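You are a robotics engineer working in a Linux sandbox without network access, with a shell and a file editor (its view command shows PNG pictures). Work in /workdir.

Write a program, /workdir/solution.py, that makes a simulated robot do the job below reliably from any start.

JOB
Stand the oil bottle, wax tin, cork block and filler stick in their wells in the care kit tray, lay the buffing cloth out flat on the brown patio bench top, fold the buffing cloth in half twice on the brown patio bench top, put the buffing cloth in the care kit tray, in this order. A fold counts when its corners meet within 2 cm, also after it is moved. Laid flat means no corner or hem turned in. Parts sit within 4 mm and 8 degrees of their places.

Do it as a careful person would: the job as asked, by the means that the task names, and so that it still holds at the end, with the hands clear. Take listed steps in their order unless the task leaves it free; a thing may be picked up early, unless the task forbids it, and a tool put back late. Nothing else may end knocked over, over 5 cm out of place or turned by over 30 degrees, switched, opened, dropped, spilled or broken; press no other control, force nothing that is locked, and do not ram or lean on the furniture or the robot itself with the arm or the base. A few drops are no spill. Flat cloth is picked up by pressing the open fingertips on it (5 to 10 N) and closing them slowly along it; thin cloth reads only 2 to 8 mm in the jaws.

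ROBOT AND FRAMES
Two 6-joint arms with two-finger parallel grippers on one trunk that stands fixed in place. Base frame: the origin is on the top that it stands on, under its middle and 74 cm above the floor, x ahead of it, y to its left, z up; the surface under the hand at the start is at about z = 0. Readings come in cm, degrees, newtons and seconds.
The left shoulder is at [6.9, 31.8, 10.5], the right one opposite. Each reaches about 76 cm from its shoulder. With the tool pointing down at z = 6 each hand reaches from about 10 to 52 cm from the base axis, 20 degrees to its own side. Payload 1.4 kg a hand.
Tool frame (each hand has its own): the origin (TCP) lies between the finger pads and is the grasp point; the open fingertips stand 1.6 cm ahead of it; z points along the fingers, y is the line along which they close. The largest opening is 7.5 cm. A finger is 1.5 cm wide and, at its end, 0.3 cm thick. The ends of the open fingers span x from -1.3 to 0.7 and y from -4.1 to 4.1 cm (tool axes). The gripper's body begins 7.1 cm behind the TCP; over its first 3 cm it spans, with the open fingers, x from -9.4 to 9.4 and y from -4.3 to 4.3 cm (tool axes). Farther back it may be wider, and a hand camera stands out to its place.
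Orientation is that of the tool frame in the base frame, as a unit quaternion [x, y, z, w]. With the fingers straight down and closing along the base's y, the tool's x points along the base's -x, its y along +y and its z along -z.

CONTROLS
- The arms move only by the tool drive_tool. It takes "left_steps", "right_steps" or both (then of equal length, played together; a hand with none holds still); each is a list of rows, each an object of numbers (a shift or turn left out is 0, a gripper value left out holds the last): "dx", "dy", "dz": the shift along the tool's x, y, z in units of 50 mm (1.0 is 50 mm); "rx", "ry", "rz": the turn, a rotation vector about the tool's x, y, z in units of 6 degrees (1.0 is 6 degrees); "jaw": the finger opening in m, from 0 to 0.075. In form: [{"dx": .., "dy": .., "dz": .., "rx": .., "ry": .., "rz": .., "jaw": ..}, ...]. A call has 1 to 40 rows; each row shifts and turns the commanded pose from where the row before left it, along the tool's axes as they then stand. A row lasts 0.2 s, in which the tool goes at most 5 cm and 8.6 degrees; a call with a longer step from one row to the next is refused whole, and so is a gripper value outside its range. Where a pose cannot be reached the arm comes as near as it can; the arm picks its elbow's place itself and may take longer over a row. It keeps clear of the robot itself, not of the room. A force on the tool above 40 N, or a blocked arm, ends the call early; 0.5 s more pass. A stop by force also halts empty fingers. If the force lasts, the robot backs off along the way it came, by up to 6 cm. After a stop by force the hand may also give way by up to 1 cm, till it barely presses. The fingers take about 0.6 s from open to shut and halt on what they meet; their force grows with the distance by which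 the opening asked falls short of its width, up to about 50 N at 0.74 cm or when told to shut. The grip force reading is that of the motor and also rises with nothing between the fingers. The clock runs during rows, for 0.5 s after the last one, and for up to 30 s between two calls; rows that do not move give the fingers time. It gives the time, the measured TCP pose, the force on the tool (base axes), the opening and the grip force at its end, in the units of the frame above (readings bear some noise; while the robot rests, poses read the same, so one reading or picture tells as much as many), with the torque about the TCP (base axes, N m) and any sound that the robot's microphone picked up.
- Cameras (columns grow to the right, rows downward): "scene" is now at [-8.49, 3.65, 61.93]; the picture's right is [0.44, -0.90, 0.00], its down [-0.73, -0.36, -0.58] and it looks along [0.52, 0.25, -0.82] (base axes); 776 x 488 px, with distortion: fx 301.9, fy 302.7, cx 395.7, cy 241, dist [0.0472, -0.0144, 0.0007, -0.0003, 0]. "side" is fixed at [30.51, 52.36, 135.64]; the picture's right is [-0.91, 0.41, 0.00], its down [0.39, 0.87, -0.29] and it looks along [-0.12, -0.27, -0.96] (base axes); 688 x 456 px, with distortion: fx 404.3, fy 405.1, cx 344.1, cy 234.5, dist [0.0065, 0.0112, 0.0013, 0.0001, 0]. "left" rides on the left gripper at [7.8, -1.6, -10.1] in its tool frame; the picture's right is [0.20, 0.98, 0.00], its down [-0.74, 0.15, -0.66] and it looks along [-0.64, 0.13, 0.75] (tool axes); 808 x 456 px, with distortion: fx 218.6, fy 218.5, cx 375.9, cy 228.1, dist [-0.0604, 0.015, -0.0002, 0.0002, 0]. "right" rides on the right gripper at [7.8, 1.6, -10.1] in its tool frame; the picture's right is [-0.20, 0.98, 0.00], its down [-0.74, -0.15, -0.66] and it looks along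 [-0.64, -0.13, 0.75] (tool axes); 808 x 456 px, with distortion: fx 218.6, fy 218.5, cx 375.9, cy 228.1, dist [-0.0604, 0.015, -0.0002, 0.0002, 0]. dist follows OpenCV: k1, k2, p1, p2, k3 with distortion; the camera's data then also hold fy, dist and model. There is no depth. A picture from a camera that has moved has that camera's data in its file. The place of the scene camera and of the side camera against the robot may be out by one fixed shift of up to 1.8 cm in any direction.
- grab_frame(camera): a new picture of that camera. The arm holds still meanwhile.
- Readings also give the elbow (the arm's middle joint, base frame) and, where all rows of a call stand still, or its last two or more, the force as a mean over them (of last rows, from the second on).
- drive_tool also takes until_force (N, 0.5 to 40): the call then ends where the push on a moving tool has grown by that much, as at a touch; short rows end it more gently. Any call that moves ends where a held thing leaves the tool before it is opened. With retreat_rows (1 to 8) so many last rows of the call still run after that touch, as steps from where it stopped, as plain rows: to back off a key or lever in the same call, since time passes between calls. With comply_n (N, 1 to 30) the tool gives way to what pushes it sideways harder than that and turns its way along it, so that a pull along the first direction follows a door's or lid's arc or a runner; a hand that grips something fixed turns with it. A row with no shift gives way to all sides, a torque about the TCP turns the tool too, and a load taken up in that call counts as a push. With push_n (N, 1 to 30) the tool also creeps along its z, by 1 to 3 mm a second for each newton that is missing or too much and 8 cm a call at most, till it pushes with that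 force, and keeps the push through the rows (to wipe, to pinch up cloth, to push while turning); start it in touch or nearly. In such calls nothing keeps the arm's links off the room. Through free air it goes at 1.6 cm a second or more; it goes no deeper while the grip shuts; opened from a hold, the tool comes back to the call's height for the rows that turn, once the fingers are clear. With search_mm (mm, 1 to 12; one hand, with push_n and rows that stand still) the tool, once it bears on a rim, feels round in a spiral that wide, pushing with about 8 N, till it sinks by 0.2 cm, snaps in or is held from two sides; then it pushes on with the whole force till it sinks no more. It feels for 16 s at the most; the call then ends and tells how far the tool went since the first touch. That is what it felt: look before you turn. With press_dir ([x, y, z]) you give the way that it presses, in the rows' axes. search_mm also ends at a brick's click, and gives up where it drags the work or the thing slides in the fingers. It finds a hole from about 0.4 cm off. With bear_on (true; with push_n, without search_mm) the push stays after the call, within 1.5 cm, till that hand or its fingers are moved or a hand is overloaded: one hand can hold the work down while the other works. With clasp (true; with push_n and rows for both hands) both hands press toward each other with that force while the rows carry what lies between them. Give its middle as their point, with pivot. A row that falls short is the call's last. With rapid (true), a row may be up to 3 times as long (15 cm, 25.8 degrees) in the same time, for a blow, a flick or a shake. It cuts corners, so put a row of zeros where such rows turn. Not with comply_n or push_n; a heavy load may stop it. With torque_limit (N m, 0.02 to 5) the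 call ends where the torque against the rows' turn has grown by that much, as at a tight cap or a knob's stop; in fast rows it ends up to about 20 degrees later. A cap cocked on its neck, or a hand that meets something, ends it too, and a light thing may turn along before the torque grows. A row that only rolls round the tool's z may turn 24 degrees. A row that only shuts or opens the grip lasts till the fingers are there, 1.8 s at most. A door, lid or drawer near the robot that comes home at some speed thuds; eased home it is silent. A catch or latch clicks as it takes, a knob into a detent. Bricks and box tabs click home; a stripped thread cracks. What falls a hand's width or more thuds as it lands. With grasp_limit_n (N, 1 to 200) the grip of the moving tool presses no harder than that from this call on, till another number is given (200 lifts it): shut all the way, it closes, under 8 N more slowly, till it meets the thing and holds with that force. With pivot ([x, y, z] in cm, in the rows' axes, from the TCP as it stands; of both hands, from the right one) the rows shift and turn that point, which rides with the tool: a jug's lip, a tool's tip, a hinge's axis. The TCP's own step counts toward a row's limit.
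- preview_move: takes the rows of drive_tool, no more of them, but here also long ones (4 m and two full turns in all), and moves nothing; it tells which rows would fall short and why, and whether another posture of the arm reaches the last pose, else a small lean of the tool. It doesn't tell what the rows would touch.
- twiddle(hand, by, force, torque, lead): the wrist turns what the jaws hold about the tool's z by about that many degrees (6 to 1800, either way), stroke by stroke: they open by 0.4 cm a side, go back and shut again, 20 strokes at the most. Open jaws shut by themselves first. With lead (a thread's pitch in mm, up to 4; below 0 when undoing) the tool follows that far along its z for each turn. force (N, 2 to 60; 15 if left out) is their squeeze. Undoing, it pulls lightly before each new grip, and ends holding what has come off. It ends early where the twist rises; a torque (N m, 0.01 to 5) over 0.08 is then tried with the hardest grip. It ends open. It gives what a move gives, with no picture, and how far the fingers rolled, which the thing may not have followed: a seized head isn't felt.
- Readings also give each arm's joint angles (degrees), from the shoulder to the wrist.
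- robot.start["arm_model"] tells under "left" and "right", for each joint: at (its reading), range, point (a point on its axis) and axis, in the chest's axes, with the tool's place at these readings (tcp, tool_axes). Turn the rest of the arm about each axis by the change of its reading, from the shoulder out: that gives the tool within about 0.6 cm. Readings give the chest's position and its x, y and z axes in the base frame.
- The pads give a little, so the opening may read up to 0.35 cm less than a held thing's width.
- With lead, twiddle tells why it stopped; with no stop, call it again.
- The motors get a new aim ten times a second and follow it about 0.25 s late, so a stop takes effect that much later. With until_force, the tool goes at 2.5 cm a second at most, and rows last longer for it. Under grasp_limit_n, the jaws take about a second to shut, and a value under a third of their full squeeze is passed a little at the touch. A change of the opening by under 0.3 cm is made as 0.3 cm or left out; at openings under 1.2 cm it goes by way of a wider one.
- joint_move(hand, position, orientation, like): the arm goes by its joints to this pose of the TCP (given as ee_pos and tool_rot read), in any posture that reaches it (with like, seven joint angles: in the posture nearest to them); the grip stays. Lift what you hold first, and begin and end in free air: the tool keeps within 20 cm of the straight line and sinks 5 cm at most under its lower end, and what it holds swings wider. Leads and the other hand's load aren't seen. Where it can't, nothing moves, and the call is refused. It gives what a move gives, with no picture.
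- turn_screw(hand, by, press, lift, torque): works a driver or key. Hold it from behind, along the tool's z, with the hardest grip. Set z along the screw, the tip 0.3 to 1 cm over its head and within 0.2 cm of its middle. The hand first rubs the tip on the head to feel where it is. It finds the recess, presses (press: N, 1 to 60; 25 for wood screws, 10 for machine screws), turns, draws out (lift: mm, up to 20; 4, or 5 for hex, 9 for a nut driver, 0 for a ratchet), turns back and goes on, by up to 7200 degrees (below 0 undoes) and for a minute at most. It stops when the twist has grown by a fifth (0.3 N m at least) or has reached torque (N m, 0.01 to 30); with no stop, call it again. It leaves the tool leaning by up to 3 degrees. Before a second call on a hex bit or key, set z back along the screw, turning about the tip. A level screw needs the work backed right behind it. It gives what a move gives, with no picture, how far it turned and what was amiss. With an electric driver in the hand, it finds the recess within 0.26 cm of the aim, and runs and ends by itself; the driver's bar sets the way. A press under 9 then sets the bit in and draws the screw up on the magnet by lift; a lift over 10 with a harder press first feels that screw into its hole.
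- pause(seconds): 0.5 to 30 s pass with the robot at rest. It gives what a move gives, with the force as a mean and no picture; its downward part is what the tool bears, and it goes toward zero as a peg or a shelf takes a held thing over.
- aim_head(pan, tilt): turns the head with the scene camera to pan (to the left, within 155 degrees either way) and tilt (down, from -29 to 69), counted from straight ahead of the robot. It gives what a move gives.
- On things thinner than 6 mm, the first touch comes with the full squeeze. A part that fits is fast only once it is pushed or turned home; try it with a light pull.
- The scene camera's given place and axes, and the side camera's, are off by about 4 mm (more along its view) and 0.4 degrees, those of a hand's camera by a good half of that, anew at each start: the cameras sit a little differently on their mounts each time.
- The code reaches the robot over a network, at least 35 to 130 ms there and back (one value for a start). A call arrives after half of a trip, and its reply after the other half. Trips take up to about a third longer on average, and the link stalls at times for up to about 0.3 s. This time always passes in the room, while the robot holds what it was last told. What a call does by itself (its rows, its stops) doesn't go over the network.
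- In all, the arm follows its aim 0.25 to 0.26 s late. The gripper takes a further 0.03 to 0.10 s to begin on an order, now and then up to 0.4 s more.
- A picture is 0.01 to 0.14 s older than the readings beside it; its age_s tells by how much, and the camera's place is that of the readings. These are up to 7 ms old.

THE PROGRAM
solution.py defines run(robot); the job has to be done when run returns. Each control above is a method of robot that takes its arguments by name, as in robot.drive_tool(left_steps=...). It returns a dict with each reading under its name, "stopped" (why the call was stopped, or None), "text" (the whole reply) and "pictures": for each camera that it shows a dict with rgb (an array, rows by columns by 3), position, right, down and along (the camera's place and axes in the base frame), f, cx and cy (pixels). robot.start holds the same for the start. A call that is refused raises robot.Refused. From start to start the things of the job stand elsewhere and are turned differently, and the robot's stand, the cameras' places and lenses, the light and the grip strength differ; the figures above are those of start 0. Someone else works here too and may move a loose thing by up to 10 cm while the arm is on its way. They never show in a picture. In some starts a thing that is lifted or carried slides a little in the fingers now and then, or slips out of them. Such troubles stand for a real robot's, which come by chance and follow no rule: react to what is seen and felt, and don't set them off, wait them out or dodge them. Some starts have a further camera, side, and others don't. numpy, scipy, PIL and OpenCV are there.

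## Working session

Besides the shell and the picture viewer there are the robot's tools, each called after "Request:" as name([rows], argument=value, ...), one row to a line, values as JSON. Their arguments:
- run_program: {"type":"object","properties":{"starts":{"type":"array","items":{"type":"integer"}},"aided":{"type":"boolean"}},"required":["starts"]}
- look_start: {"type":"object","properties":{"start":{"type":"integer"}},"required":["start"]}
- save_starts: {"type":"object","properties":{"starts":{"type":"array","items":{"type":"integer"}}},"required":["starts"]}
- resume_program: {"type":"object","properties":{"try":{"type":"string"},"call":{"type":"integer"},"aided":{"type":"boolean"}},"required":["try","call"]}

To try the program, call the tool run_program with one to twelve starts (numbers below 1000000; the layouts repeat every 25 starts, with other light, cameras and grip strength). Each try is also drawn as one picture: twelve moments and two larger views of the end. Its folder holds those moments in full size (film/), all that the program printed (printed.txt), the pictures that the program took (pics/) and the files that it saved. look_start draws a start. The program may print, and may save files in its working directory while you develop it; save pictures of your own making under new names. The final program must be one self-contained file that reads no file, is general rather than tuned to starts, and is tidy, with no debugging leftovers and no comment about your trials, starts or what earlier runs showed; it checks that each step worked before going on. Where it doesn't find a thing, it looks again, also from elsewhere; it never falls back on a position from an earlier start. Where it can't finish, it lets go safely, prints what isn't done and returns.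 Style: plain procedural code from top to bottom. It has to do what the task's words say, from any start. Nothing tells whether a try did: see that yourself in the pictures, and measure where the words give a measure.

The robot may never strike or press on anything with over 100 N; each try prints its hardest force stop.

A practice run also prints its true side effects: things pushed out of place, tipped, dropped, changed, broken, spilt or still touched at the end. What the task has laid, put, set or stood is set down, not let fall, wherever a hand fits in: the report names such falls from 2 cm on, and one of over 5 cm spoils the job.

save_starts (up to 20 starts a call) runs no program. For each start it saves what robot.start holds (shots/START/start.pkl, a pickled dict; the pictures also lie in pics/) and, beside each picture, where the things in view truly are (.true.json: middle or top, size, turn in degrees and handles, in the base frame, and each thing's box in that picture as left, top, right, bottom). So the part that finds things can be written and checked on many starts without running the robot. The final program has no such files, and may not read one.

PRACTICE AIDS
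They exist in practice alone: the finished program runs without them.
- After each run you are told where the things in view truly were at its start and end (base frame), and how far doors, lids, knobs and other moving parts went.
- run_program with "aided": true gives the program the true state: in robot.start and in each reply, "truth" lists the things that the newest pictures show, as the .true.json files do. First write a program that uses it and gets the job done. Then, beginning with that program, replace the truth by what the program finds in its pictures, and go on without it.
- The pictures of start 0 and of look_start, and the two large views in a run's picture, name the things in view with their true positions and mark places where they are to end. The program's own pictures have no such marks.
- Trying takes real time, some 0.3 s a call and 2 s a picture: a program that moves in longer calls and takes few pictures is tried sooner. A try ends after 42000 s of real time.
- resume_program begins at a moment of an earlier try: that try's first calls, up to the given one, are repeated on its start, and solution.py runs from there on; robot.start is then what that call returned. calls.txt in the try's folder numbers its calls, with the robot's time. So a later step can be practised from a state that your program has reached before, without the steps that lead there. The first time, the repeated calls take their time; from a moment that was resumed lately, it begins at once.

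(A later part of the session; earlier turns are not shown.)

```bash
cd /workdir/dev; cat src/40_motion.py src/50_looking.py
```

```text
# --------------------------------------------------------------------------- moving


class Trouble(Exception):
    """A step didn't go as planned; its text says how."""


def read_pose(reading, hand):
    return np.array(reading[hand + "_ee_pos"], float), Rotation.from_quat(reading[hand + "_tool_rot"]).as_matrix()


def note(job, reading):
    """Keep the readings of a reply."""
    job.reading = reading
    for hand, side in zip(HANDS, (-1, 1)):
        j = reading[hand + "_joint angles"]
        job.q[hand] = np.array([side * j[0], j[1], j[3] - 90, j[4] - 90, -side * (j[5] - 90), -side * j[6]])


def tool(job, hand):
    return true_pose(job, hand, job.q[hand])


def width(job, hand):
    return job.reading[hand + "_width"]


def reachable(job, hand, pose):
    return joints_for(job, hand, pose) is not None


def row_between(a, b):
    shift, turn = a[1].T @ (b[0] - a[0]) / 5, rotvec(a[1].T @ b[1]) / 6
    return dict(zip(("dx", "dy", "dz", "rx", "ry", "rz"), np.r_[shift, turn].round(6).tolist()))


def steps_between(a, b, step, turn):
    return max(norm(b[0] - a[0]) / step, norm(rotvec(a[1].T @ b[1])) / turn)


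def drive(job, rows, **options):
    """Play rows; gives why the call was stopped or fell short, and then the arms are commanded to where they are."""
    try:
        note(job, job.robot.drive_tool(**{hand + "_steps": steps for hand, steps in rows.items()}, **options))
    except job.robot.Refused as refusal:
        raise Trouble(refusal)
    problem = job.reading["stopped"] or next((line for line in job.reading["text"].splitlines() if "out of reach" in line), None)
    if problem:
        job.command.update({hand: read_pose(job.reading, hand) for hand in (HANDS if job.reading["stopped"] else rows)})
    return problem


def send(job, commands, jaws=None, **options):
    """Play equally long lists of commanded poses, splitting the steps that are too long for a row.

    jaws gives a hand's opening, or a list of openings for its steps. Cloth that shifts between the fingers
    stops a call as a lost thing does; then the rest is played on.
    """
    count, openings = len(next(iter(commands.values()))), {hand: np.atleast_1d(opening) for hand, opening in (jaws or {}).items()}
    poses, hands, done, stops = {hand: commands.get(hand, [job.command[hand]] * count) for hand in HANDS}, list(commands), 0, 0
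    while done < count:
        rows, steps, last = {hand: [] for hand in hands}, [], dict(job.command)
        for k in range(done, count):
            pieces = 1 + int(max(steps_between(last[hand], poses[hand][k], 4.8, 8.3) for hand in hands))
            if len(steps) + pieces > 40 and steps:
                break
            steps += [k] * pieces
            for hand in hands:
                between = [blend(last[hand], poses[hand][k], piece / pieces) for piece in range(pieces + 1)]
                rows[hand] += [row_between(a, b) for a, b in zip(between, between[1:])]
                last[hand] = poses[hand][k]
                if hand in openings and (k < len(openings[hand]) or stops and k == done):
                    rows[hand][-pieces]["jaw"] = min(float(openings[hand][min(k, len(openings[hand]) - 1)]), 7.5) / 100
        previous, job.command, done = job.command, last, steps[-1] + 1
        try:
            problem = drive(job, rows, **options)
        except Trouble:
            job.command = previous
            raise
        if problem:
            row = re.search(r"row (\d+).*held thing left", problem)
            if not row or not job.on_cloth or stops > 8:
                raise Trouble(problem)
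            hands, done, stops = HANDS, steps[min(int(row[1]), len(steps)) - 1], stops + 1


def give(hand, q, force):
    """How far the soft joints give way when the fingertips bear down with a force."""
    tips = [tip_of(forward(hand, q + 0.1 * step))[2] for step in np.r_[np.zeros((1, 6)), np.eye(6)]]
    return np.degrees(force * np.degrees((np.array(tips[1:]) - tips[0]) / 0.1) / 100 / STIFFNESS)


def keeps_apart(job, paths):
    """Whether the arms keep their berth along these paths, or at least come no nearer than they are."""
    least = min(job.berth, arm_gap(job, job.q) - 0.3)
    return all(arm_gap(job, {**job.q, **dict(zip(paths, step))}) > least for step in zip(*paths.values()))


def follow(job, paths, jaws=None, forces=None, **options):
    """Take the joints through equally long paths, each command leading by the joint's friction.

    forces tells for each hand and step how hard the fingertips are to bear down.
    """
    if not keeps_apart(job, paths):
        raise Trouble("the arms would meet")
    commands = {}
    for hand, path in paths.items():
        previous, commanded = job.q[hand], inverse(hand, job.command[hand])
        lead = 0 if commanded is None else np.clip(commanded - previous, -FRICTION_LAG, FRICTION_LAG)
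        commands[hand] = []
        for k, q in enumerate(path):
            aim = q - give(hand, q, forces[hand][k]) if forces else q
            moves = np.abs(aim - previous) > 0.04
            lead, previous = np.where(moves, np.sign(aim - previous) * FRICTION_LAG, lead), np.where(moves, aim, previous)
            commands[hand].append(forward(hand, aim + lead))
    send(job, commands, jaws, **options)


def learn_drift(job, hand, q, share=0.25):
    """After a free move to these joint angles, correct what the arm is believed to be commanded to."""
    wanted, reached = forward(hand, q), forward(hand, job.q[hand])
    miss = np.r_[reached[0] - wanted[0], rotvec(reached[1] @ wanted[1].T)]
    job.command[hand] = nudge(job.command[hand], miss * max(share, 0.8 * (norm(miss[:3]) > 0.6)))
    return norm(miss[:3])


def eased(length):
    """Shares of a way of so many full steps, with shorter steps at both ends."""
    speeds = np.r_[0.35, 0.7, np.ones(max(0, math.ceil(length - 1.8))), 0.6, 0.3] if length > 1 else np.ones(2)
    return np.cumsum(speeds) / speeds.sum()


def must_reach(job, hand, pose):
    q = joints_for(job, hand, pose, -8)
    if q is None:
        raise Trouble(f"the {hand} hand can't reach {pose[0].round(1)}")
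    return np.clip(q, JOINT_LOW, JOINT_HIGH)


def glide(job, routes, step=2.5, jaws=None):
    """Move the hands in straight lines through their routes' poses, in step with each other."""
    routes = {hand: [tool(job, hand), *route] for hand, route in routes.items()}
    legs = np.max([[steps_between(a, b, step, 6) + 1e-6 for a, b in zip(route, route[1:])] for route in routes.values()], axis=0)
    marks = np.interp(eased(legs.sum()) * legs.sum(), np.r_[0, np.cumsum(legs)], np.arange(len(legs) + 1))
    places = [(min(int(mark), len(legs) - 1), mark) for mark in marks]
    follow(job, {hand: [must_reach(job, hand, blend(route[leg], route[leg + 1], mark - leg)) for leg, mark in places]
                 for hand, route in routes.items()}, jaws)


def joint_paths(job, routes, step=3.5):
    """Paths that turn each joint evenly from one pose of a route to the next, in step with each other."""
    stops = {hand: np.array([job.q[hand], *(must_reach(job, hand, pose) for pose in route)]) for hand, route in routes.items()}
    legs = 1e-6
    for hand, qs in stops.items():
        poses = [[forward(hand, q) for q in np.linspace(a, b, 5)] for a, b in zip(qs, qs[1:])]
        legs = np.maximum(legs, [4 * max(steps_between(a, b, step, 7) for a, b in zip(leg, leg[1:])) for leg in poses])
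    marks = eased(legs.sum()) * legs.sum()
    return {hand: np.array([np.interp(marks, np.r_[0, np.cumsum(legs)], joint) for joint in qs.T]).T
            for hand, qs in stops.items()}


def raised(job, hand, pose, height):
    """The pose lifted straight up till the fingertips are at least at that height."""
    tip = tip_of(pose)
    return pose if tip[2] >= height else nearest_pose(job, hand, at_height(tip, height), pose[1], joints_for(job, hand, pose))


def spare_room(job, hand, path, opening):
    """By how much a path clears everything beyond the berth that is wanted; that is less near its two ends."""
    poses = [true_pose(job, hand, q) for q in (job.q[hand], *path)]
    tips, room = np.array([tip_of(pose) for pose in poses]), clearance(job, hand, poses, opening)
    spare = []
    for values, wanted in ((room, 2.5), (tips[:, 2], 6.0)):
        allowed = [values[end] - 0.3 + 0.4 * np.linalg.norm(tips[:, :2] - tips[end, :2], axis=1) for end in (0, -1)]
        spare.append((values - np.minimum(wanted, np.min(allowed, axis=0))).min())
    return min(spare)


def travel(job, goals, jaws=None):
    """Take the hands to their goals through free air, going as high as it takes to clear everything."""
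    options = []
    for height in (0, 8, 10.5, 13, 16, 20, 25, 30):
        paths = joint_paths(job, {hand: [raised(job, hand, pose, height * share) for pose, share in (
            (tool(job, hand), 0.5), (tool(job, hand), 1), (goal, 1), (goal, 0.5), (goal, 0))] for hand, goal in goals.items()})
        options.append((min(spare_room(job, hand, path, max(width(job, hand), (jaws or {}).get(hand, 0)))
                            for hand, path in paths.items()), paths))
        if options[-1][0] >= 0:
            break
    spare, paths = max(options, key=lambda option: option[0])
    if spare < -1.2:
        raise Trouble("there is no free way for the hand")
    if len(goals) == 2 and not keeps_apart(job, paths):
        for hand in HANDS if keeps_apart(job, {"left": paths["left"]}) else HANDS[::-1]:
            travel(job, {hand: goals[hand]}, jaws and {hand: jaws[hand]})
        return
    follow(job, paths, jaws)
    if max(learn_drift(job, hand, path[-1]) for hand, path in paths.items()) > 3.5:
        raise Trouble("a hand didn't get to its place")


def carry(job, routes, axes=None, step=2.5):
    """Move the fingertips in straight lines through points, the tools keeping as near as they can to these axes."""
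    poses = {hand: [] for hand in routes}
    for hand, route in routes.items():
        start, q = tool(job, hand), job.q[hand]
        points = np.array([tip_of(start), *route], float)
        for along in np.arange(1, 3 * len(route) + 1) / 3:
            tip = np.array([np.interp(along, np.arange(len(points)), values) for values in points.T])
            wanted = blend(start, (start[0], axes[hand]), min(1.0, along / min(2, len(route))))[1] if axes else start[1]
            poses[hand].append(nearest_pose(job, hand, tip, wanted, q))
            q = must_reach(job, hand, poses[hand][-1])
    follow(job, joint_paths(job, poses, step))


def come_to(job, goals, step=1.5):
    """Go straight to poses nearby, let the arms settle and learn how far they fall short."""
    glide(job, {hand: [pose] for hand, pose in goals.items()}, step)
    note(job, job.robot.pause(seconds=0.5))
    for hand, pose in goals.items():
        learn_drift(job, hand, must_reach(job, hand, pose), 0.5)


def set_jaws(job, openings, **options):
    """Open or shut the fingers of still hands through these lists of openings."""
    send(job, {hand: [job.command[hand]] * len(steps) for hand, steps in openings.items()}, openings, **options)


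def bearing(hand, point):
    return heading(point[:2] - ARM_BASE[hand][:2])


def within_reach(job, hand, pose, margin=4.0):
    """The pose, with the tool tipped outward by as little as it takes for the arm to get there."""
    axis = -rot_z(bearing(hand, pose[0]))[:, 1]
    for tip in np.arange(0, 100, 1.5):
        tipped = pose[0], rot(axis * tip) @ pose[1]
        if joints_for(job, hand, tipped, margin) is not None:
            return tipped
    raise Trouble(f"the {hand} hand can't reach {pose[0].round(1)}")


def nearest_pose(job, hand, tip, axes, q=None):
    """The pose with the fingertips at a point whose axes come as near to these as the arm allows without going straight."""
    exact = joints_for(job, hand, tip_pose(tip, axes), 7)
    if exact is not None and exact[2] > STRETCHED:
        return tip_pose(tip, axes)
    low, high = joint_low(tip[2] + 1.6) + 7, JOINT_HIGH - 7
    q = np.array([bearing(hand, tip), 20, -10, -60, 0, 0]) if q is None else np.clip(q, low + 0.1, high - 0.1)

    def misfit(q):
        pose = true_pose(job, hand, q)
        out = (pose[0] - pose[1] @ TOOL_OFFSET - ARM_BASE[hand])[:2] @ direction(q[0])
        return np.r_[(tip_of(pose) - tip) * 60, rotvec(pose[1] @ axes.T), 30 * max(0, 5 - out), 2 * max(0, STRETCHED - q[2])]

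    pose = true_pose(job, hand, least_squares(misfit, q, bounds=(low, high), max_nfev=40, ftol=1e-4).x)
    if norm(tip_of(pose) - tip) > 0.5:
        raise Trouble(f"the {hand} hand can't reach {np.round(tip, 1)}")
    return pose


def easy_pose(job, hand, point, roll=0.0, pitch=0.0):
    """The tool at a point, tipped outward by that pitch or as much more as it takes to get there."""
    point = np.asarray(point, float)
    return within_reach(job, hand, (point, rot_z(bearing(hand, point)) @ rot_y(-pitch) @ rot_z(roll) @ DOWN))


def rest_pose(job, hand, angle=None):
    """Raised and turned outward, clear of the work and of the scene camera's view of it."""
    angle = (55 if hand == "left" else -70) if angle is None else angle
    return easy_pose(job, hand, at_height(ARM_BASE[hand][:2] + 30 * direction(angle), 24), pitch=30)


def park(job, hands=HANDS):
    away = {hand: rest_pose(job, hand) for hand in hands if norm(rest_pose(job, hand)[0] - tool(job, hand)[0]) > 3}
    if away:
        travel(job, away)
# --------------------------------------------------------------------------- looking and calibrating


def look(job, camera):
    """A new picture, with its camera's pose corrected by the calibration."""
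    view = make_view(job.robot.grab_frame(camera=camera)["pictures"][camera])
    if camera in HANDS:
        q = inverse(camera, compose(view.given, invert(job.mount[camera])))
        view.q = job.q[camera] = job.q[camera] if q is None else q
        view.pose = camera_pose(job, camera, view.q)
        hide_hand(view, job.mount[camera], width(job, camera))
    else:
        view.pose = view.given[0] + job.scene_error[:3], view.given[1] @ rot(job.scene_error[3:])
    return view


def look_towards(job, point):
    """A picture of the scene camera with the head turned to a point."""
    offset = at_height(point, 0) - job.head
    aim = np.array([heading(offset), min(65.0, math.degrees(math.atan2(-offset[2], norm(offset[:2]))))])
    if norm(aim - job.reading["head pan, tilt"]) > 4:
        note(job, job.robot.aim_head(pan=float(aim[0]), tilt=float(aim[1])))
    return look(job, "scene")


def calibrate_scene(job, view):
    """Correct the scene camera's pose by a view of it that has been fitted to the tray."""
    job.scene_error = np.r_[view.pose[0] - view.given[0], rotvec(view.given[1].T @ view.pose[1])]


def calibrate_arm(job, hand, match=None):
    """Fit the arm's errors to all its camera's sightings of the tray, this match being the newest."""
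    if match:
        keep = slice(None, None, 1 + len(match.points) // 70)
        lens = SimpleNamespace(focal=match.view.focal, centre=match.view.centre, dist=match.view.dist)
        job.sightings[hand].append((lens, match.view.q, place_points(job.tray, match.points[keep]),
                                    match.pixels[keep], match.across[keep]))
    home = np.array([0.0, 26.0, -16.0, -10.0, 0.0, 0.0])

    def misfit(errors):
        drift = true_pose(job, hand, home, errors)[0] - forward(hand, home)[0]
        return np.concatenate([errors / ERROR_SPREAD, drift / job.drift_spread] + [
            ((project(lens, points, camera_pose(job, hand, q, errors)) - pixels) * across).sum(1) / 1.2
            for lens, q, points, pixels, across in job.sightings[hand]])

    job.errors[hand] = least_squares(misfit, job.errors[hand], loss="soft_l1", f_scale=2, max_nfev=12).x
    return true_pose(job, hand, home)[0] - forward(hand, home)[0]


def sight_tray(job, hand):
    """Take a picture with a hand's camera and, if it shows the tray well, learn from it."""
    view = look(job, hand)
    expected = view.pose
    if not job.sightings[hand]:
        aim_at_rack(view, job.tray, 45, range(-9, 10, 3))
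    match = fit_to_tray(view, job.tray)
    if match and len(match.points) > 150:
        calibrate_arm(job, hand, match)
    else:
        view.pose, match = expected, None
    return view, match


def calibrate(job):
    """Find the tray, and learn from views of it how far the arms' and cameras' readings are out."""
    for point in ((38, 8), (35, -25), (30, 40), (38, 8)):
        view = look_towards(job, point)
        job.tray = spot_tray(view)
        if job.tray:
            break
    else:
        raise Trouble("the tray isn't in sight")
    for hand in HANDS:
        for offset, pitch, side, roll in CALIBRATION_VIEWS[hand]:
            point = job.tray[0] + offset
            pose = point, rot_z(bearing(hand, point)) @ rot_y(-pitch) @ rot_x(side) @ rot_z(roll) @ DOWN
            if reachable(job, hand, pose):
                travel(job, {hand: pose})
                note(job, job.robot.pause(seconds=0.5))
                sight_tray(job, hand)
        park(job, [hand])
        if len(job.sightings[hand]) < 3:
            raise Trouble(f"the {hand} hand's camera doesn't find the tray")
        if hand == "left":
            shift = at_height(calibrate_arm(job, hand), 0)
            job.tray, job.drift_spread = (job.tray[0] - shift, job.tray[1]), 0.25
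            job.sightings[hand] = [(lens, q, points - shift, *rest) for lens, q, points, *rest in job.sightings[hand]]
            job.errors[hand][6:9] -= shift
            view.pose = view.pose[0] - shift, view.pose[1]
            fit_to_tray(view, job.tray, (0.4, 0.5), (4, 3, 2))
            calibrate_scene(job, view)


def begin(robot):
    """The job's state, as the start gives it."""
    start = robot.start
    job = SimpleNamespace(
        robot=robot, q={}, command={hand: read_pose(start, hand) for hand in HANDS}, tray=None, places={}, failed_spots=[],
        head=np.array(start["pictures"]["scene"]["position"], float), scene_error=np.zeros(6), drift_spread=3.0,
        errors={hand: np.zeros(15) for hand in HANDS}, sightings={hand: [] for hand in HANDS},
        aim=dict.fromkeys(HANDS, np.zeros(3)), on_cloth=False, berth=BERTH,
        load=dict.fromkeys(HANDS, np.zeros((0, 3))),
        mount={hand: compose(invert(read_pose(start, hand)), given_pose(start["pictures"][hand])) for hand in HANDS})
    note(job, start)
    return job


def rise_clear(job):
    """Take both hands straight up, then to their rests."""
    routes = {}
    for hand in HANDS:
        position, axes = tool(job, hand)
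        routes[hand] = [within_reach(job, hand, (position + rise * UP, axes)) for rise in (2, 5, 8, 12)]
    glide(job, routes)
    follow(job, joint_paths(job, {hand: [rest_pose(job, hand)] for hand in HANDS}))
```

```bash
cd /workdir/dev; cat src/78_flip.py src/80_stow.py src/90_run.py; cat x_s3.py
```

```text
# --------------------------------------------------------------------------- the second fold


def turn_strip(job, shape):
    """Slide the halved cloth round till it lies lengthwise between the arms, with its fold to the left."""
    fold, hems, angle = facing_side(shape, 180)
    for _ in range(5):
        middle, turn = (fold + hems) / 2, wrap(89 - angle)
        if abs(turn) < 3.5 and np.all(np.abs(STRIP_PLACE - middle) < (1.3, 1.6)):
            return shape
        slide(job, middle, STRIP_PLACE + 0.6 * unit(STRIP_PLACE - middle), 1.03 * turn,
              {hand: 3 * direction(angle) + 12 * direction(angle + side) for hand, side in zip(HANDS, (-90, 90))}, 0, 5.0)
        shape = see_fold(job, CLOTH_SIDE + 0.7)
        fold, hems, angle = facing_side(shape, 115)
    raise Trouble("the halved cloth doesn't turn as it should")


def strip_layout(shape):
    """The turned strip's axes, and its corners at the fold and at the open side, the nearer one first."""
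    angle, corners = facing_side(shape, 90)[2], np.c_[four_sides(shape).corners, np.zeros(4)]
    along, across, _ = rot_z(angle - 90).T
    closed, open_ = ([corners[np.argmax(corners @ (end + side))] - 0.25 * (end + side) for end in (-along, along)] for side in (across, -across))
    return SimpleNamespace(angle=angle, along=along, across=across, closed=closed, open=open_)


def find_corner(job, hand, guess, outward):
    """Where a hand's camera sees a corner of the cloth whose two edges face these ways."""
    view, corner = look(job, hand), at_height(guess, 0.3)
    yellow = cloth_hue(view)
    for reach, (facing, sideways) in itertools.product((4.2, 1.2), (outward, outward[::-1])):
        points = corner - np.linspace(1, 6, 13)[:, None] * sideways
        found, pixels = hem_pixels(view, yellow, points, np.tile(facing, (len(points), 1)), reach)
        job.trace("    edge", found.sum(), end="")
        if found.sum() > 2:
            corner = corner + facing * np.median((on_plane(view, pixels, 0.3) - corner) @ facing)
    job.trace("  corner", hand, ((corner - guess) @ np.transpose(outward)).round(2))
    return at_height(corner, 0)


def side_pose(job, strip, tip, opening=SIDE_OPENING):
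    """The right hand on its side, pointing across the strip, with its lower fingertip at a point."""
    wanted = axes = rot(66 * strip.along) @ attitude(strip.angle - 90) @ rot_y(-2)
    for _ in range(2):
        position, axes = nearest_pose(job, "right", tip + (opening / 2 + 0.3) * axes[:, 1], wanted, job.q["right"])
    return position, axes


def lower_tip(job):
    pose = tool(job, "right")
    return tip_of(pose) - (width(job, "right") / 2 + 0.3) * pose[1][:, 1]


def find_arch(job, strip, guess):
    """Where the open side's hems stand off the bench, and how high, as the right hand sees it with its lower fingertip down."""
    view, tip = look(job, "right"), lower_tip(job)
    yellow, offsets, steps = cloth_hue(view), np.arange(-4, 4.5, 0.1), np.arange(0, 4, 0.04)

    def distances(start, way):
        hits = sample(yellow, project(view, start + offsets[:, None, None] * strip.along + steps[:-1, None] * way)) > 0.5
        return steps[np.argmax(np.c_[hits, np.ones(len(offsets))], axis=1)]

    hem = tip + (0.6 + np.percentile(distances(tip + 0.6 * strip.across, strip.across)[15:-15], 30)) * strip.across
    heights = ndimage.white_tophat(distances(hem - 0.6 * UP, UP), 35, mode="nearest")
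    heights = ndimage.uniform_filter1d(np.minimum(heights, 0.7), 17) * (np.abs(offsets - (guess - tip) @ strip.along) < 2)
    return hem + offsets[heights.argmax()] * strip.along, heights.max()


def ease_off(job, spots):
    """Take the weight off pressed fingertips bit by bit before they rise, so that they don't drag the cloth along."""
    heights, shares = (0.1, 0.1, 0.1, 0.1, 0.5, 1.2, 2.2, 3.2, 4, 4), np.r_[0.7, 0.45, 0.2, np.zeros(7)]
    follow(job, {hand: [must_reach(job, hand, above(pose, z)) for z in heights] for hand, pose in spots.items()},
           forces=dict.fromkeys(spots, shares * LAYERS_FORCE))


def take_open_corner(job, shape, strip):
    """Take both layers of the near open corner by their faces; gives how far the cloth's end stands out from the fingers.

    The left hand gathers them into an arch, under which the right hand slips its lower finger.
    """
    def arch_pose(corner):
        return tip_pose(corner + 5 * along + 2.8 * across, attitude(strip.angle - 180, 38))

    along, across, corner = strip.along, strip.across, strip.open[0]
    hem, inward = corner + 4.6 * along, across - 0.4 * along
    travel(job, {"left": above(arch_pose(corner), 3), "right": side_pose(job, strip, hem - 4 * across + 4 * UP)},
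           {"left": ARCH_OPENING, "right": SIDE_OPENING})
    note(job, job.robot.pause(seconds=0.5))
    aim_by_cloth(job, "right", shape)
    corner = corner + (find_corner(job, "left", corner, (-across, -along)) - corner) @ along * along
    come_to(job, {"right": side_pose(job, strip, hem - 3 * across + UP)})
    glide(job, {"right": [side_pose(job, strip, hem - 2.4 * across - UP)]}, 0.6)
    for attempt in range(4):
        spots, opening = {"left": arch_pose(corner + attempt * (0.15 * along - 0.3 * across))}, ARCH_OPENING + 0.3 * attempt
        press(job, spots, {"left": LAYERS_FORCE})
        set_jaws(job, {"left": [opening - 1.8]}, grasp_limit_n=200)
        mouth, height = find_arch(job, strip, hem + 0.4 * along)
        job.trace("  arch", ((mouth - hem) @ np.c_[along, across, UP]).round(2), round(height, 2))
        job.hook("open")
        if height > 0.35:
            break
        set_jaws(job, {"left": [opening - 1, opening, opening + 0.3]})
        ease_off(job, spots)
    else:
        raise Trouble("the open side doesn't come off the bench")
    mouth = at_height(mouth - 0.2 * along, mouth[2] - 0.3)
    for depth in (-1.4, -0.8, -0.3):
        come_to(job, {"right": side_pose(job, strip, mouth + depth * inward)})
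    glide(job, {"right": [side_pose(job, strip, mouth + 1.6 * inward + 0.15 * UP)]}, 0.4)
    job.hook("in")
    ease_off(job, spots)
    deep = mouth + 2.2 * inward + 0.3 * UP
    glide(job, {"right": [side_pose(job, strip, deep)]}, 0.5)
    job.hook("deep")
    overhang = (lower_tip(job) - find_corner(job, "right", strip.open[0], (-along, -across))) @ along
    shares = np.linspace(0, 1, 9)[1:]
    follow(job, {"right": [must_reach(job, "right", side_pose(job, strip, deep + 1.2 * share * UP, SIDE_OPENING * (1 - share))) for share in shares]},
           {"right": np.maximum(SIDE_OPENING * (1.125 - shares), 1.3)})
    set_jaws(job, {"right": [0]}, grasp_limit_n=200)
    job.trace("  overhang", round(overhang, 2))
    job.hook("shut")
    return overhang


def scoop(job, pose, inward):
    """Press the left fingertips down, one on the cloth and one beside it; the first stays put while the other sweeps the edge up to it."""
    opening, shares = width(job, "left"), np.r_[np.linspace(0, 1, 5), 1]
    press(job, {"left": pose}, {"left": SCOOP_FORCE})
    follow(job, {"left": [must_reach(job, "left", (pose[0] + 0.1 * UP + share * opening / 2 * inward, pose[1])) for share in shares[1:]]},
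           {"left": opening * (1 - shares[:-1])}, {"left": [SCOOP_FORCE] * 5}, grasp_limit_n=200)


def take_closed_corner(job, strip):
    """Scoop up the strip's near end with the left hand, next to the fold."""
    def spot(corner, opening):
        return tip_pose(corner + (opening / 2 - 0.6) * strip.along - strip.across, rot(-5 * strip.across) @ attitude(strip.angle - 180, 16))

    corner = strip.closed[0]
    for opening in (3.9, 4.2, 4.5, 4.8):
        follow(job, joint_paths(job, {"left": [nudge(spot(corner, opening), (*(3.5 * UP - 3 * strip.across), 0, 0, 0))]}), {"left": opening})
        note(job, job.robot.pause(seconds=0.5))
        corner = find_corner(job, "left", corner, (strip.across, -strip.along))
        scoop(job, spot(corner, opening), strip.along)
        job.hook("lshut")
        if holds_cloth(job, "left"):
            return
        let_go(job, ["left"], 1.5, 4)
    raise Trouble("the fingers don't get hold of the halved cloth's end")


def wrist_pose(job, hand, tip, wrist):
    """The pose with the fingertips at a point and the wrist's three joints at these angles."""
    arm = least_squares(lambda arm: tip_of(true_pose(job, hand, np.r_[arm, wrist])) - tip, job.q[hand][:3]).x
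    return true_pose(job, hand, np.r_[arm, wrist])


def turn_over(job, strip, overhang):
    """Carry the strip's near end over in an arc, turning the right hand with it, and lay its corners on the far ones.

    The first steep lift draws the far end in, within the left hand's reach; that hand swings its camera clear of the bottle.
    """
    along, across = strip.along, strip.across
    first, wrist = {hand: tip_of(tool(job, hand)) for hand in HANDS}, job.q["right"][3:].copy()
    corners = {"left": strip.closed[1] - 4 * along, "right": strip.open[1] - 4 * along}
    offsets = {"left": -3 * along - 0.6 * across, "right": 2.3 * across - (overhang - 0.2) * along}

    def move(stops):
        routes = {hand: [] for hand in HANDS}
        for way, z, turned in stops:
            left, right = (at_height(first[hand] + way * (corners[hand] + offsets[hand] - first[hand]), z) for hand in HANDS)
            axes = attitude(strip.angle - 180 - 33 * min(1, 1.2 * way), 16 * (1 - way))
            routes["left"].append(nearest_pose(job, "left", left - 0.5 * way ** 8 * UP, axes, job.q["left"]))
            routes["right"].append(wrist_pose(job, "right", right, wrist + turned * (np.array([-4, 45 + 48 * (1 - turned), -116]) - wrist)))
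        paths = joint_paths(job, routes, 2)
        follow(job, paths)
        for hand in HANDS:
            learn_drift(job, hand, paths[hand][-1], 0.5)
        job.hook("arc")
        if min(width(job, hand) for hand in HANDS) < 0.08:
            raise Trouble("the cloth has slipped out of the fingers")

    for stops in (((0.05, 4.5, 0.08), (0.06, 9.2, 0.29), (0.08, 12.5, 0.38), (0.4, 11.3, 0.62)), ((0.65, 9.4, 0.8), (0.88, 6.4, 0.95))):
        move(stops)
        shift = find_corner(job, "left", corners["left"], (along, across)) - corners["left"]
        corners = {"left": corners["left"] + shift, "right": find_corner(job, "right", corners["right"] + shift, (along, -across))}
    move([(1, 1.7, 1)])
    # The left hand's fingers sweep their corner out flat while the right hand still holds the cloth.
    set_jaws(job, {"left": [1.6]})
    tip = tip_of(tool(job, "left"))
    carry(job, {"left": [tip + 4 * along + 0.5 * across, tip + 5 * along + across + 3 * UP]}, step=1)
    carry(job, {"left": [tip + 2 * along + across + 9 * UP]}, step=2)
    job.hook("swept")
    set_jaws(job, {"right": [1.4]})
    tip = tip_of(tool(job, "right"))
    follow(job, joint_paths(job, {"right": [wrist_pose(job, "right", tip - back * across + rise * UP, job.q["right"][3:])
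                                            for back, rise in ((3.5, 1), (6, 6))]}, 1))
    job.hook("end")


def fold_again(job, shape):
    """Lay the halved cloth's one end on the other; the new fold ends up towards the robot."""
    shape = turn_strip(job, shape)
    strip, job.berth = strip_layout(shape), CLOSE_BERTH
    try:
        overhang = take_open_corner(job, shape, strip)
        take_closed_corner(job, strip)
        turn_over(job, strip, overhang)
    finally:
        job.berth = BERTH
    return see_fold(job, FOLDED_SIDE, 3.0, 2.5)


def fold_cloth(job):
    """Lay the cloth flat and fold it twice; a fold that goes wrong is begun again from the flat cloth."""
    job.edge, job.on_cloth = bench_edge(job), True
    for _ in range(6):
        shape = lay_flat(job)
        try:
            return fold_again(job, fold_once(job, shape))
        except Trouble as trouble:
            job.trace("TROUBLE", trouble)
            problem = trouble
            put_cloth_down(job)
    raise Trouble(problem)
# --------------------------------------------------------------------------- stowing the cloth


def see_bay(job):
    """The folded cloth's shape and the pose of the tray's bay."""
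    park(job)
    view = look_towards(job, job.tray[0] - (0, 10, 0))
    shape = cloth_shape(job, view, 0.8, 0.78)
    view.hidden = cv2.dilate(yellowness(view), np.ones((7, 7))) > 0.9
    follow_tray(job, view)
    job.hook("stow", shape)
    return shape or see_cloth(job), compose(job.tray, (at_height(BAY_CENTRE, 0), np.eye(3)))


def take_fold(job, shape, fold, angle):
    """Scoop up a fold that faces a heading with the left hand; the tool leans so that both fingertips bear."""
    tip = at_height(fold - 1.6 * direction(angle), 0.37 + ground_level(job, at_height(fold, 0)))
    spots = {"left": nearest_pose(job, "left", tip, rot(at_height(7 * direction(angle + 90), 0)) @ attitude(angle - 90))}
    if clearance(job, "left", [spots["left"]], 6.0)[0] < 0.8:
        raise Trouble("there is no room for the fingers beside the fold")
    hover(job, shape, spots, 6.0)
    scoop(job, spots["left"], at_height(-direction(angle), 0))
    job.hook("sshut")
    if not holds_cloth(job, "left"):
        raise Trouble("the fingers don't get hold of the folded cloth")


def stow(job):
    """Turn the folded cloth's last fold towards the tray, and draw it by that fold over the wall into the bay."""
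    angle, wall, problem = 180.0, -TRAY_HALF[1], "the cloth doesn't come to lie in the bay"
    for _ in range(10):
        try:
            shape, bay = see_bay(job)
            if inside(BAY_HALF, (0, 0), place_points(invert(bay), np.c_[shape.outline, np.zeros(len(shape.outline))]), -0.3).all():
                return
            fold, hems, angle = facing_side(shape, angle)
            (x, y, _), turn = place_points(invert(bay), at_height(fold, 0)), wrap(heading(bay[1][:, 1]) - angle)
            if y < wall and (abs(turn) > 10 or abs(x) > 3 or y > wall - 4):
                slide(job, (fold + hems) / 2, place_points(bay, (0, wall - 15, 0))[:2], 1.12 * turn, {"right": np.zeros(2)}, 7.5, 6.0)
                angle += turn
                continue
            take_fold(job, shape if y < wall else None, fold, angle)
            route = [(x, y - 2.6, 3.5), (0, wall - 3, 6), (0, wall + 4, 6), (0, wall + 9, 3)] if y < wall else []
            carry(job, {"left": place_points(bay, route + [(0, 5.7, 2), (0, 6.4, 1.2)])}, {"left": bay[1] @ rot_x(-20) @ DOWN}, 2)
            job.hook("sin")
            let_go(job, ["left"], 4.5)
        except Trouble as trouble:
            job.trace("TROUBLE", trouble)
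            problem = trouble
            let_go(job, [hand for hand in HANDS if tip_of(tool(job, hand))[2] < 10] or ["left"], 3.5)
    raise Trouble(problem)
# --------------------------------------------------------------------------- the job


def run(robot):
    job = begin(robot)
    undone = [f"stand the {part.name} in its well" for part in PARTS] + ["lay out and fold the cloth", "put the cloth in the tray"]
    try:
        rise_clear(job)
        calibrate(job)
        for part in PARTS:
            stand_in_well(job, part)
            undone.pop(0)
        fold_cloth(job)
        undone.pop(0)
        stow(job)
        undone.pop(0)
        park(job)
    except Trouble as trouble:
        print(f"Stopped: {trouble}. Not done: {'; '.join(undone)}.")
import sys; sys.path.insert(0,'/workdir/dev')
from dbg import *
def go(job,g,fold,angle,bay,see):
    op=g('op',4.5); dip=g('dip',28); n=at_height(direction(angle),0); t=at_height(direction(angle+90),0); f=at_height(fold,0)
    def low(depth,z,w=op):
        A=B=rot((90-dip)*t)@attitude(angle-90)
        for _ in range(2): p=nearest_pose(job,'left',f-depth*n+z*UP-(w/2+.3)*B[:,1],A,job.q['left']); B=p[1]
        return p
    pin={'right':nearest_pose(job,'right',f-g('pin',6.5)*n+.4*UP,attitude(angle,25))}; job.berth=-3
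    log('pin',pin['right'][1].round(2).tolist(),must_reach(job,'right',pin['right']),'low',low(0,0)[1].round(2).tolist(),must_reach(job,'left',low(0,0)),clearance(job,'left',[low(-3,0),low(0,0)],op),clearance(job,'left',[low(2.5,.8,0)],0))
    travel(job,{'left':low(-3,3.5),'right':above(pin['right'],3)},{'left':op,'right':7.5}); note(job,job.robot.pause(seconds=.5))
    if g('look',1): f=f+(find_corner(job,'left',f+8.7*t,(n,t))-f)@n*n
    press(job,pin,{'right':4.})
    come_to(job,{'left':low(-2.4,1)}); glide(job,{'left':[low(-1.6,-.5)]},.6); see('down',f)
    glide(job,{'left':[low(1,-.4)]},.5); see('nose',f)
    d=g('d',3.); glide(job,{'left':[low(d,-.1)]},.5); see('deep',f)
    ease_off(job,pin); S=np.linspace(0,1,7)[1:]
    follow(job,{'left':[must_reach(job,'left',low(d,.2+.8*k,op*(1-k))) for k in S]},{'left':np.maximum(op*(1.16-S),1.3)}); set_jaws(job,{'left':[0]},grasp_limit_n=200); see('shut',f)
    park(job,['right']); A={'left':bay[1]@rot_x(-g('tilt',45))@DOWN}
    (x,y,_),wall=place_points(invert(bay),tip_of(tool(job,'left'))),-12.8
    carry(job,{'left':place_points(bay,[(x,y+3,3),(0,wall-3,5.5)])},A,2); see('up',f)
    carry(job,{'left':place_points(bay,[(0,wall+4,5.5),(0,wall+9,3.5)])},A,2); see('over',f)
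    carry(job,{'left':place_points(bay,[(0,5.7,2.5),(0,7.,1.8)])},{'left':bay[1]@rot_x(-35)@DOWN},2); see('held',f)
    set_jaws(job,{'left':[2.2]}); carry(job,{'left':place_points(bay,[(0,9.,4.5),(0,9.,9)])},None,1); see('in',f)
@guarded
def run(robot,box):
    v=variant(); g=lambda k,d:getattr(v,k,d); job=resume(robot,box,g('run','195_start130'),g('call',70))
    shape,bay=see_bay(job); fold,hems,angle=facing_side(shape,90); o=np.argsort(corners(job)[:,2])
    slide(job,(fold+hems)/2,np.array([bay[0][0],-25.]),90-angle,{'right':np.zeros(2)},7.5,6.)
    shape,bay=see_bay(job); fold,hems,angle=facing_side(shape,90)
    def see(tag,f): look(job,'left',tag); C=corners(job); log(tag,(tip_of(tool(job,'left'))-f).round(2),'w',width(job,'left'),job.reading['left_force'],'B',C[o[0]],*((C[o]-C[o[0]])[1:]).round(1),'MAX %.1f'%max(norm(a-b) for a in C for b in C))
    go(job,g,fold,angle,bay,see)
```

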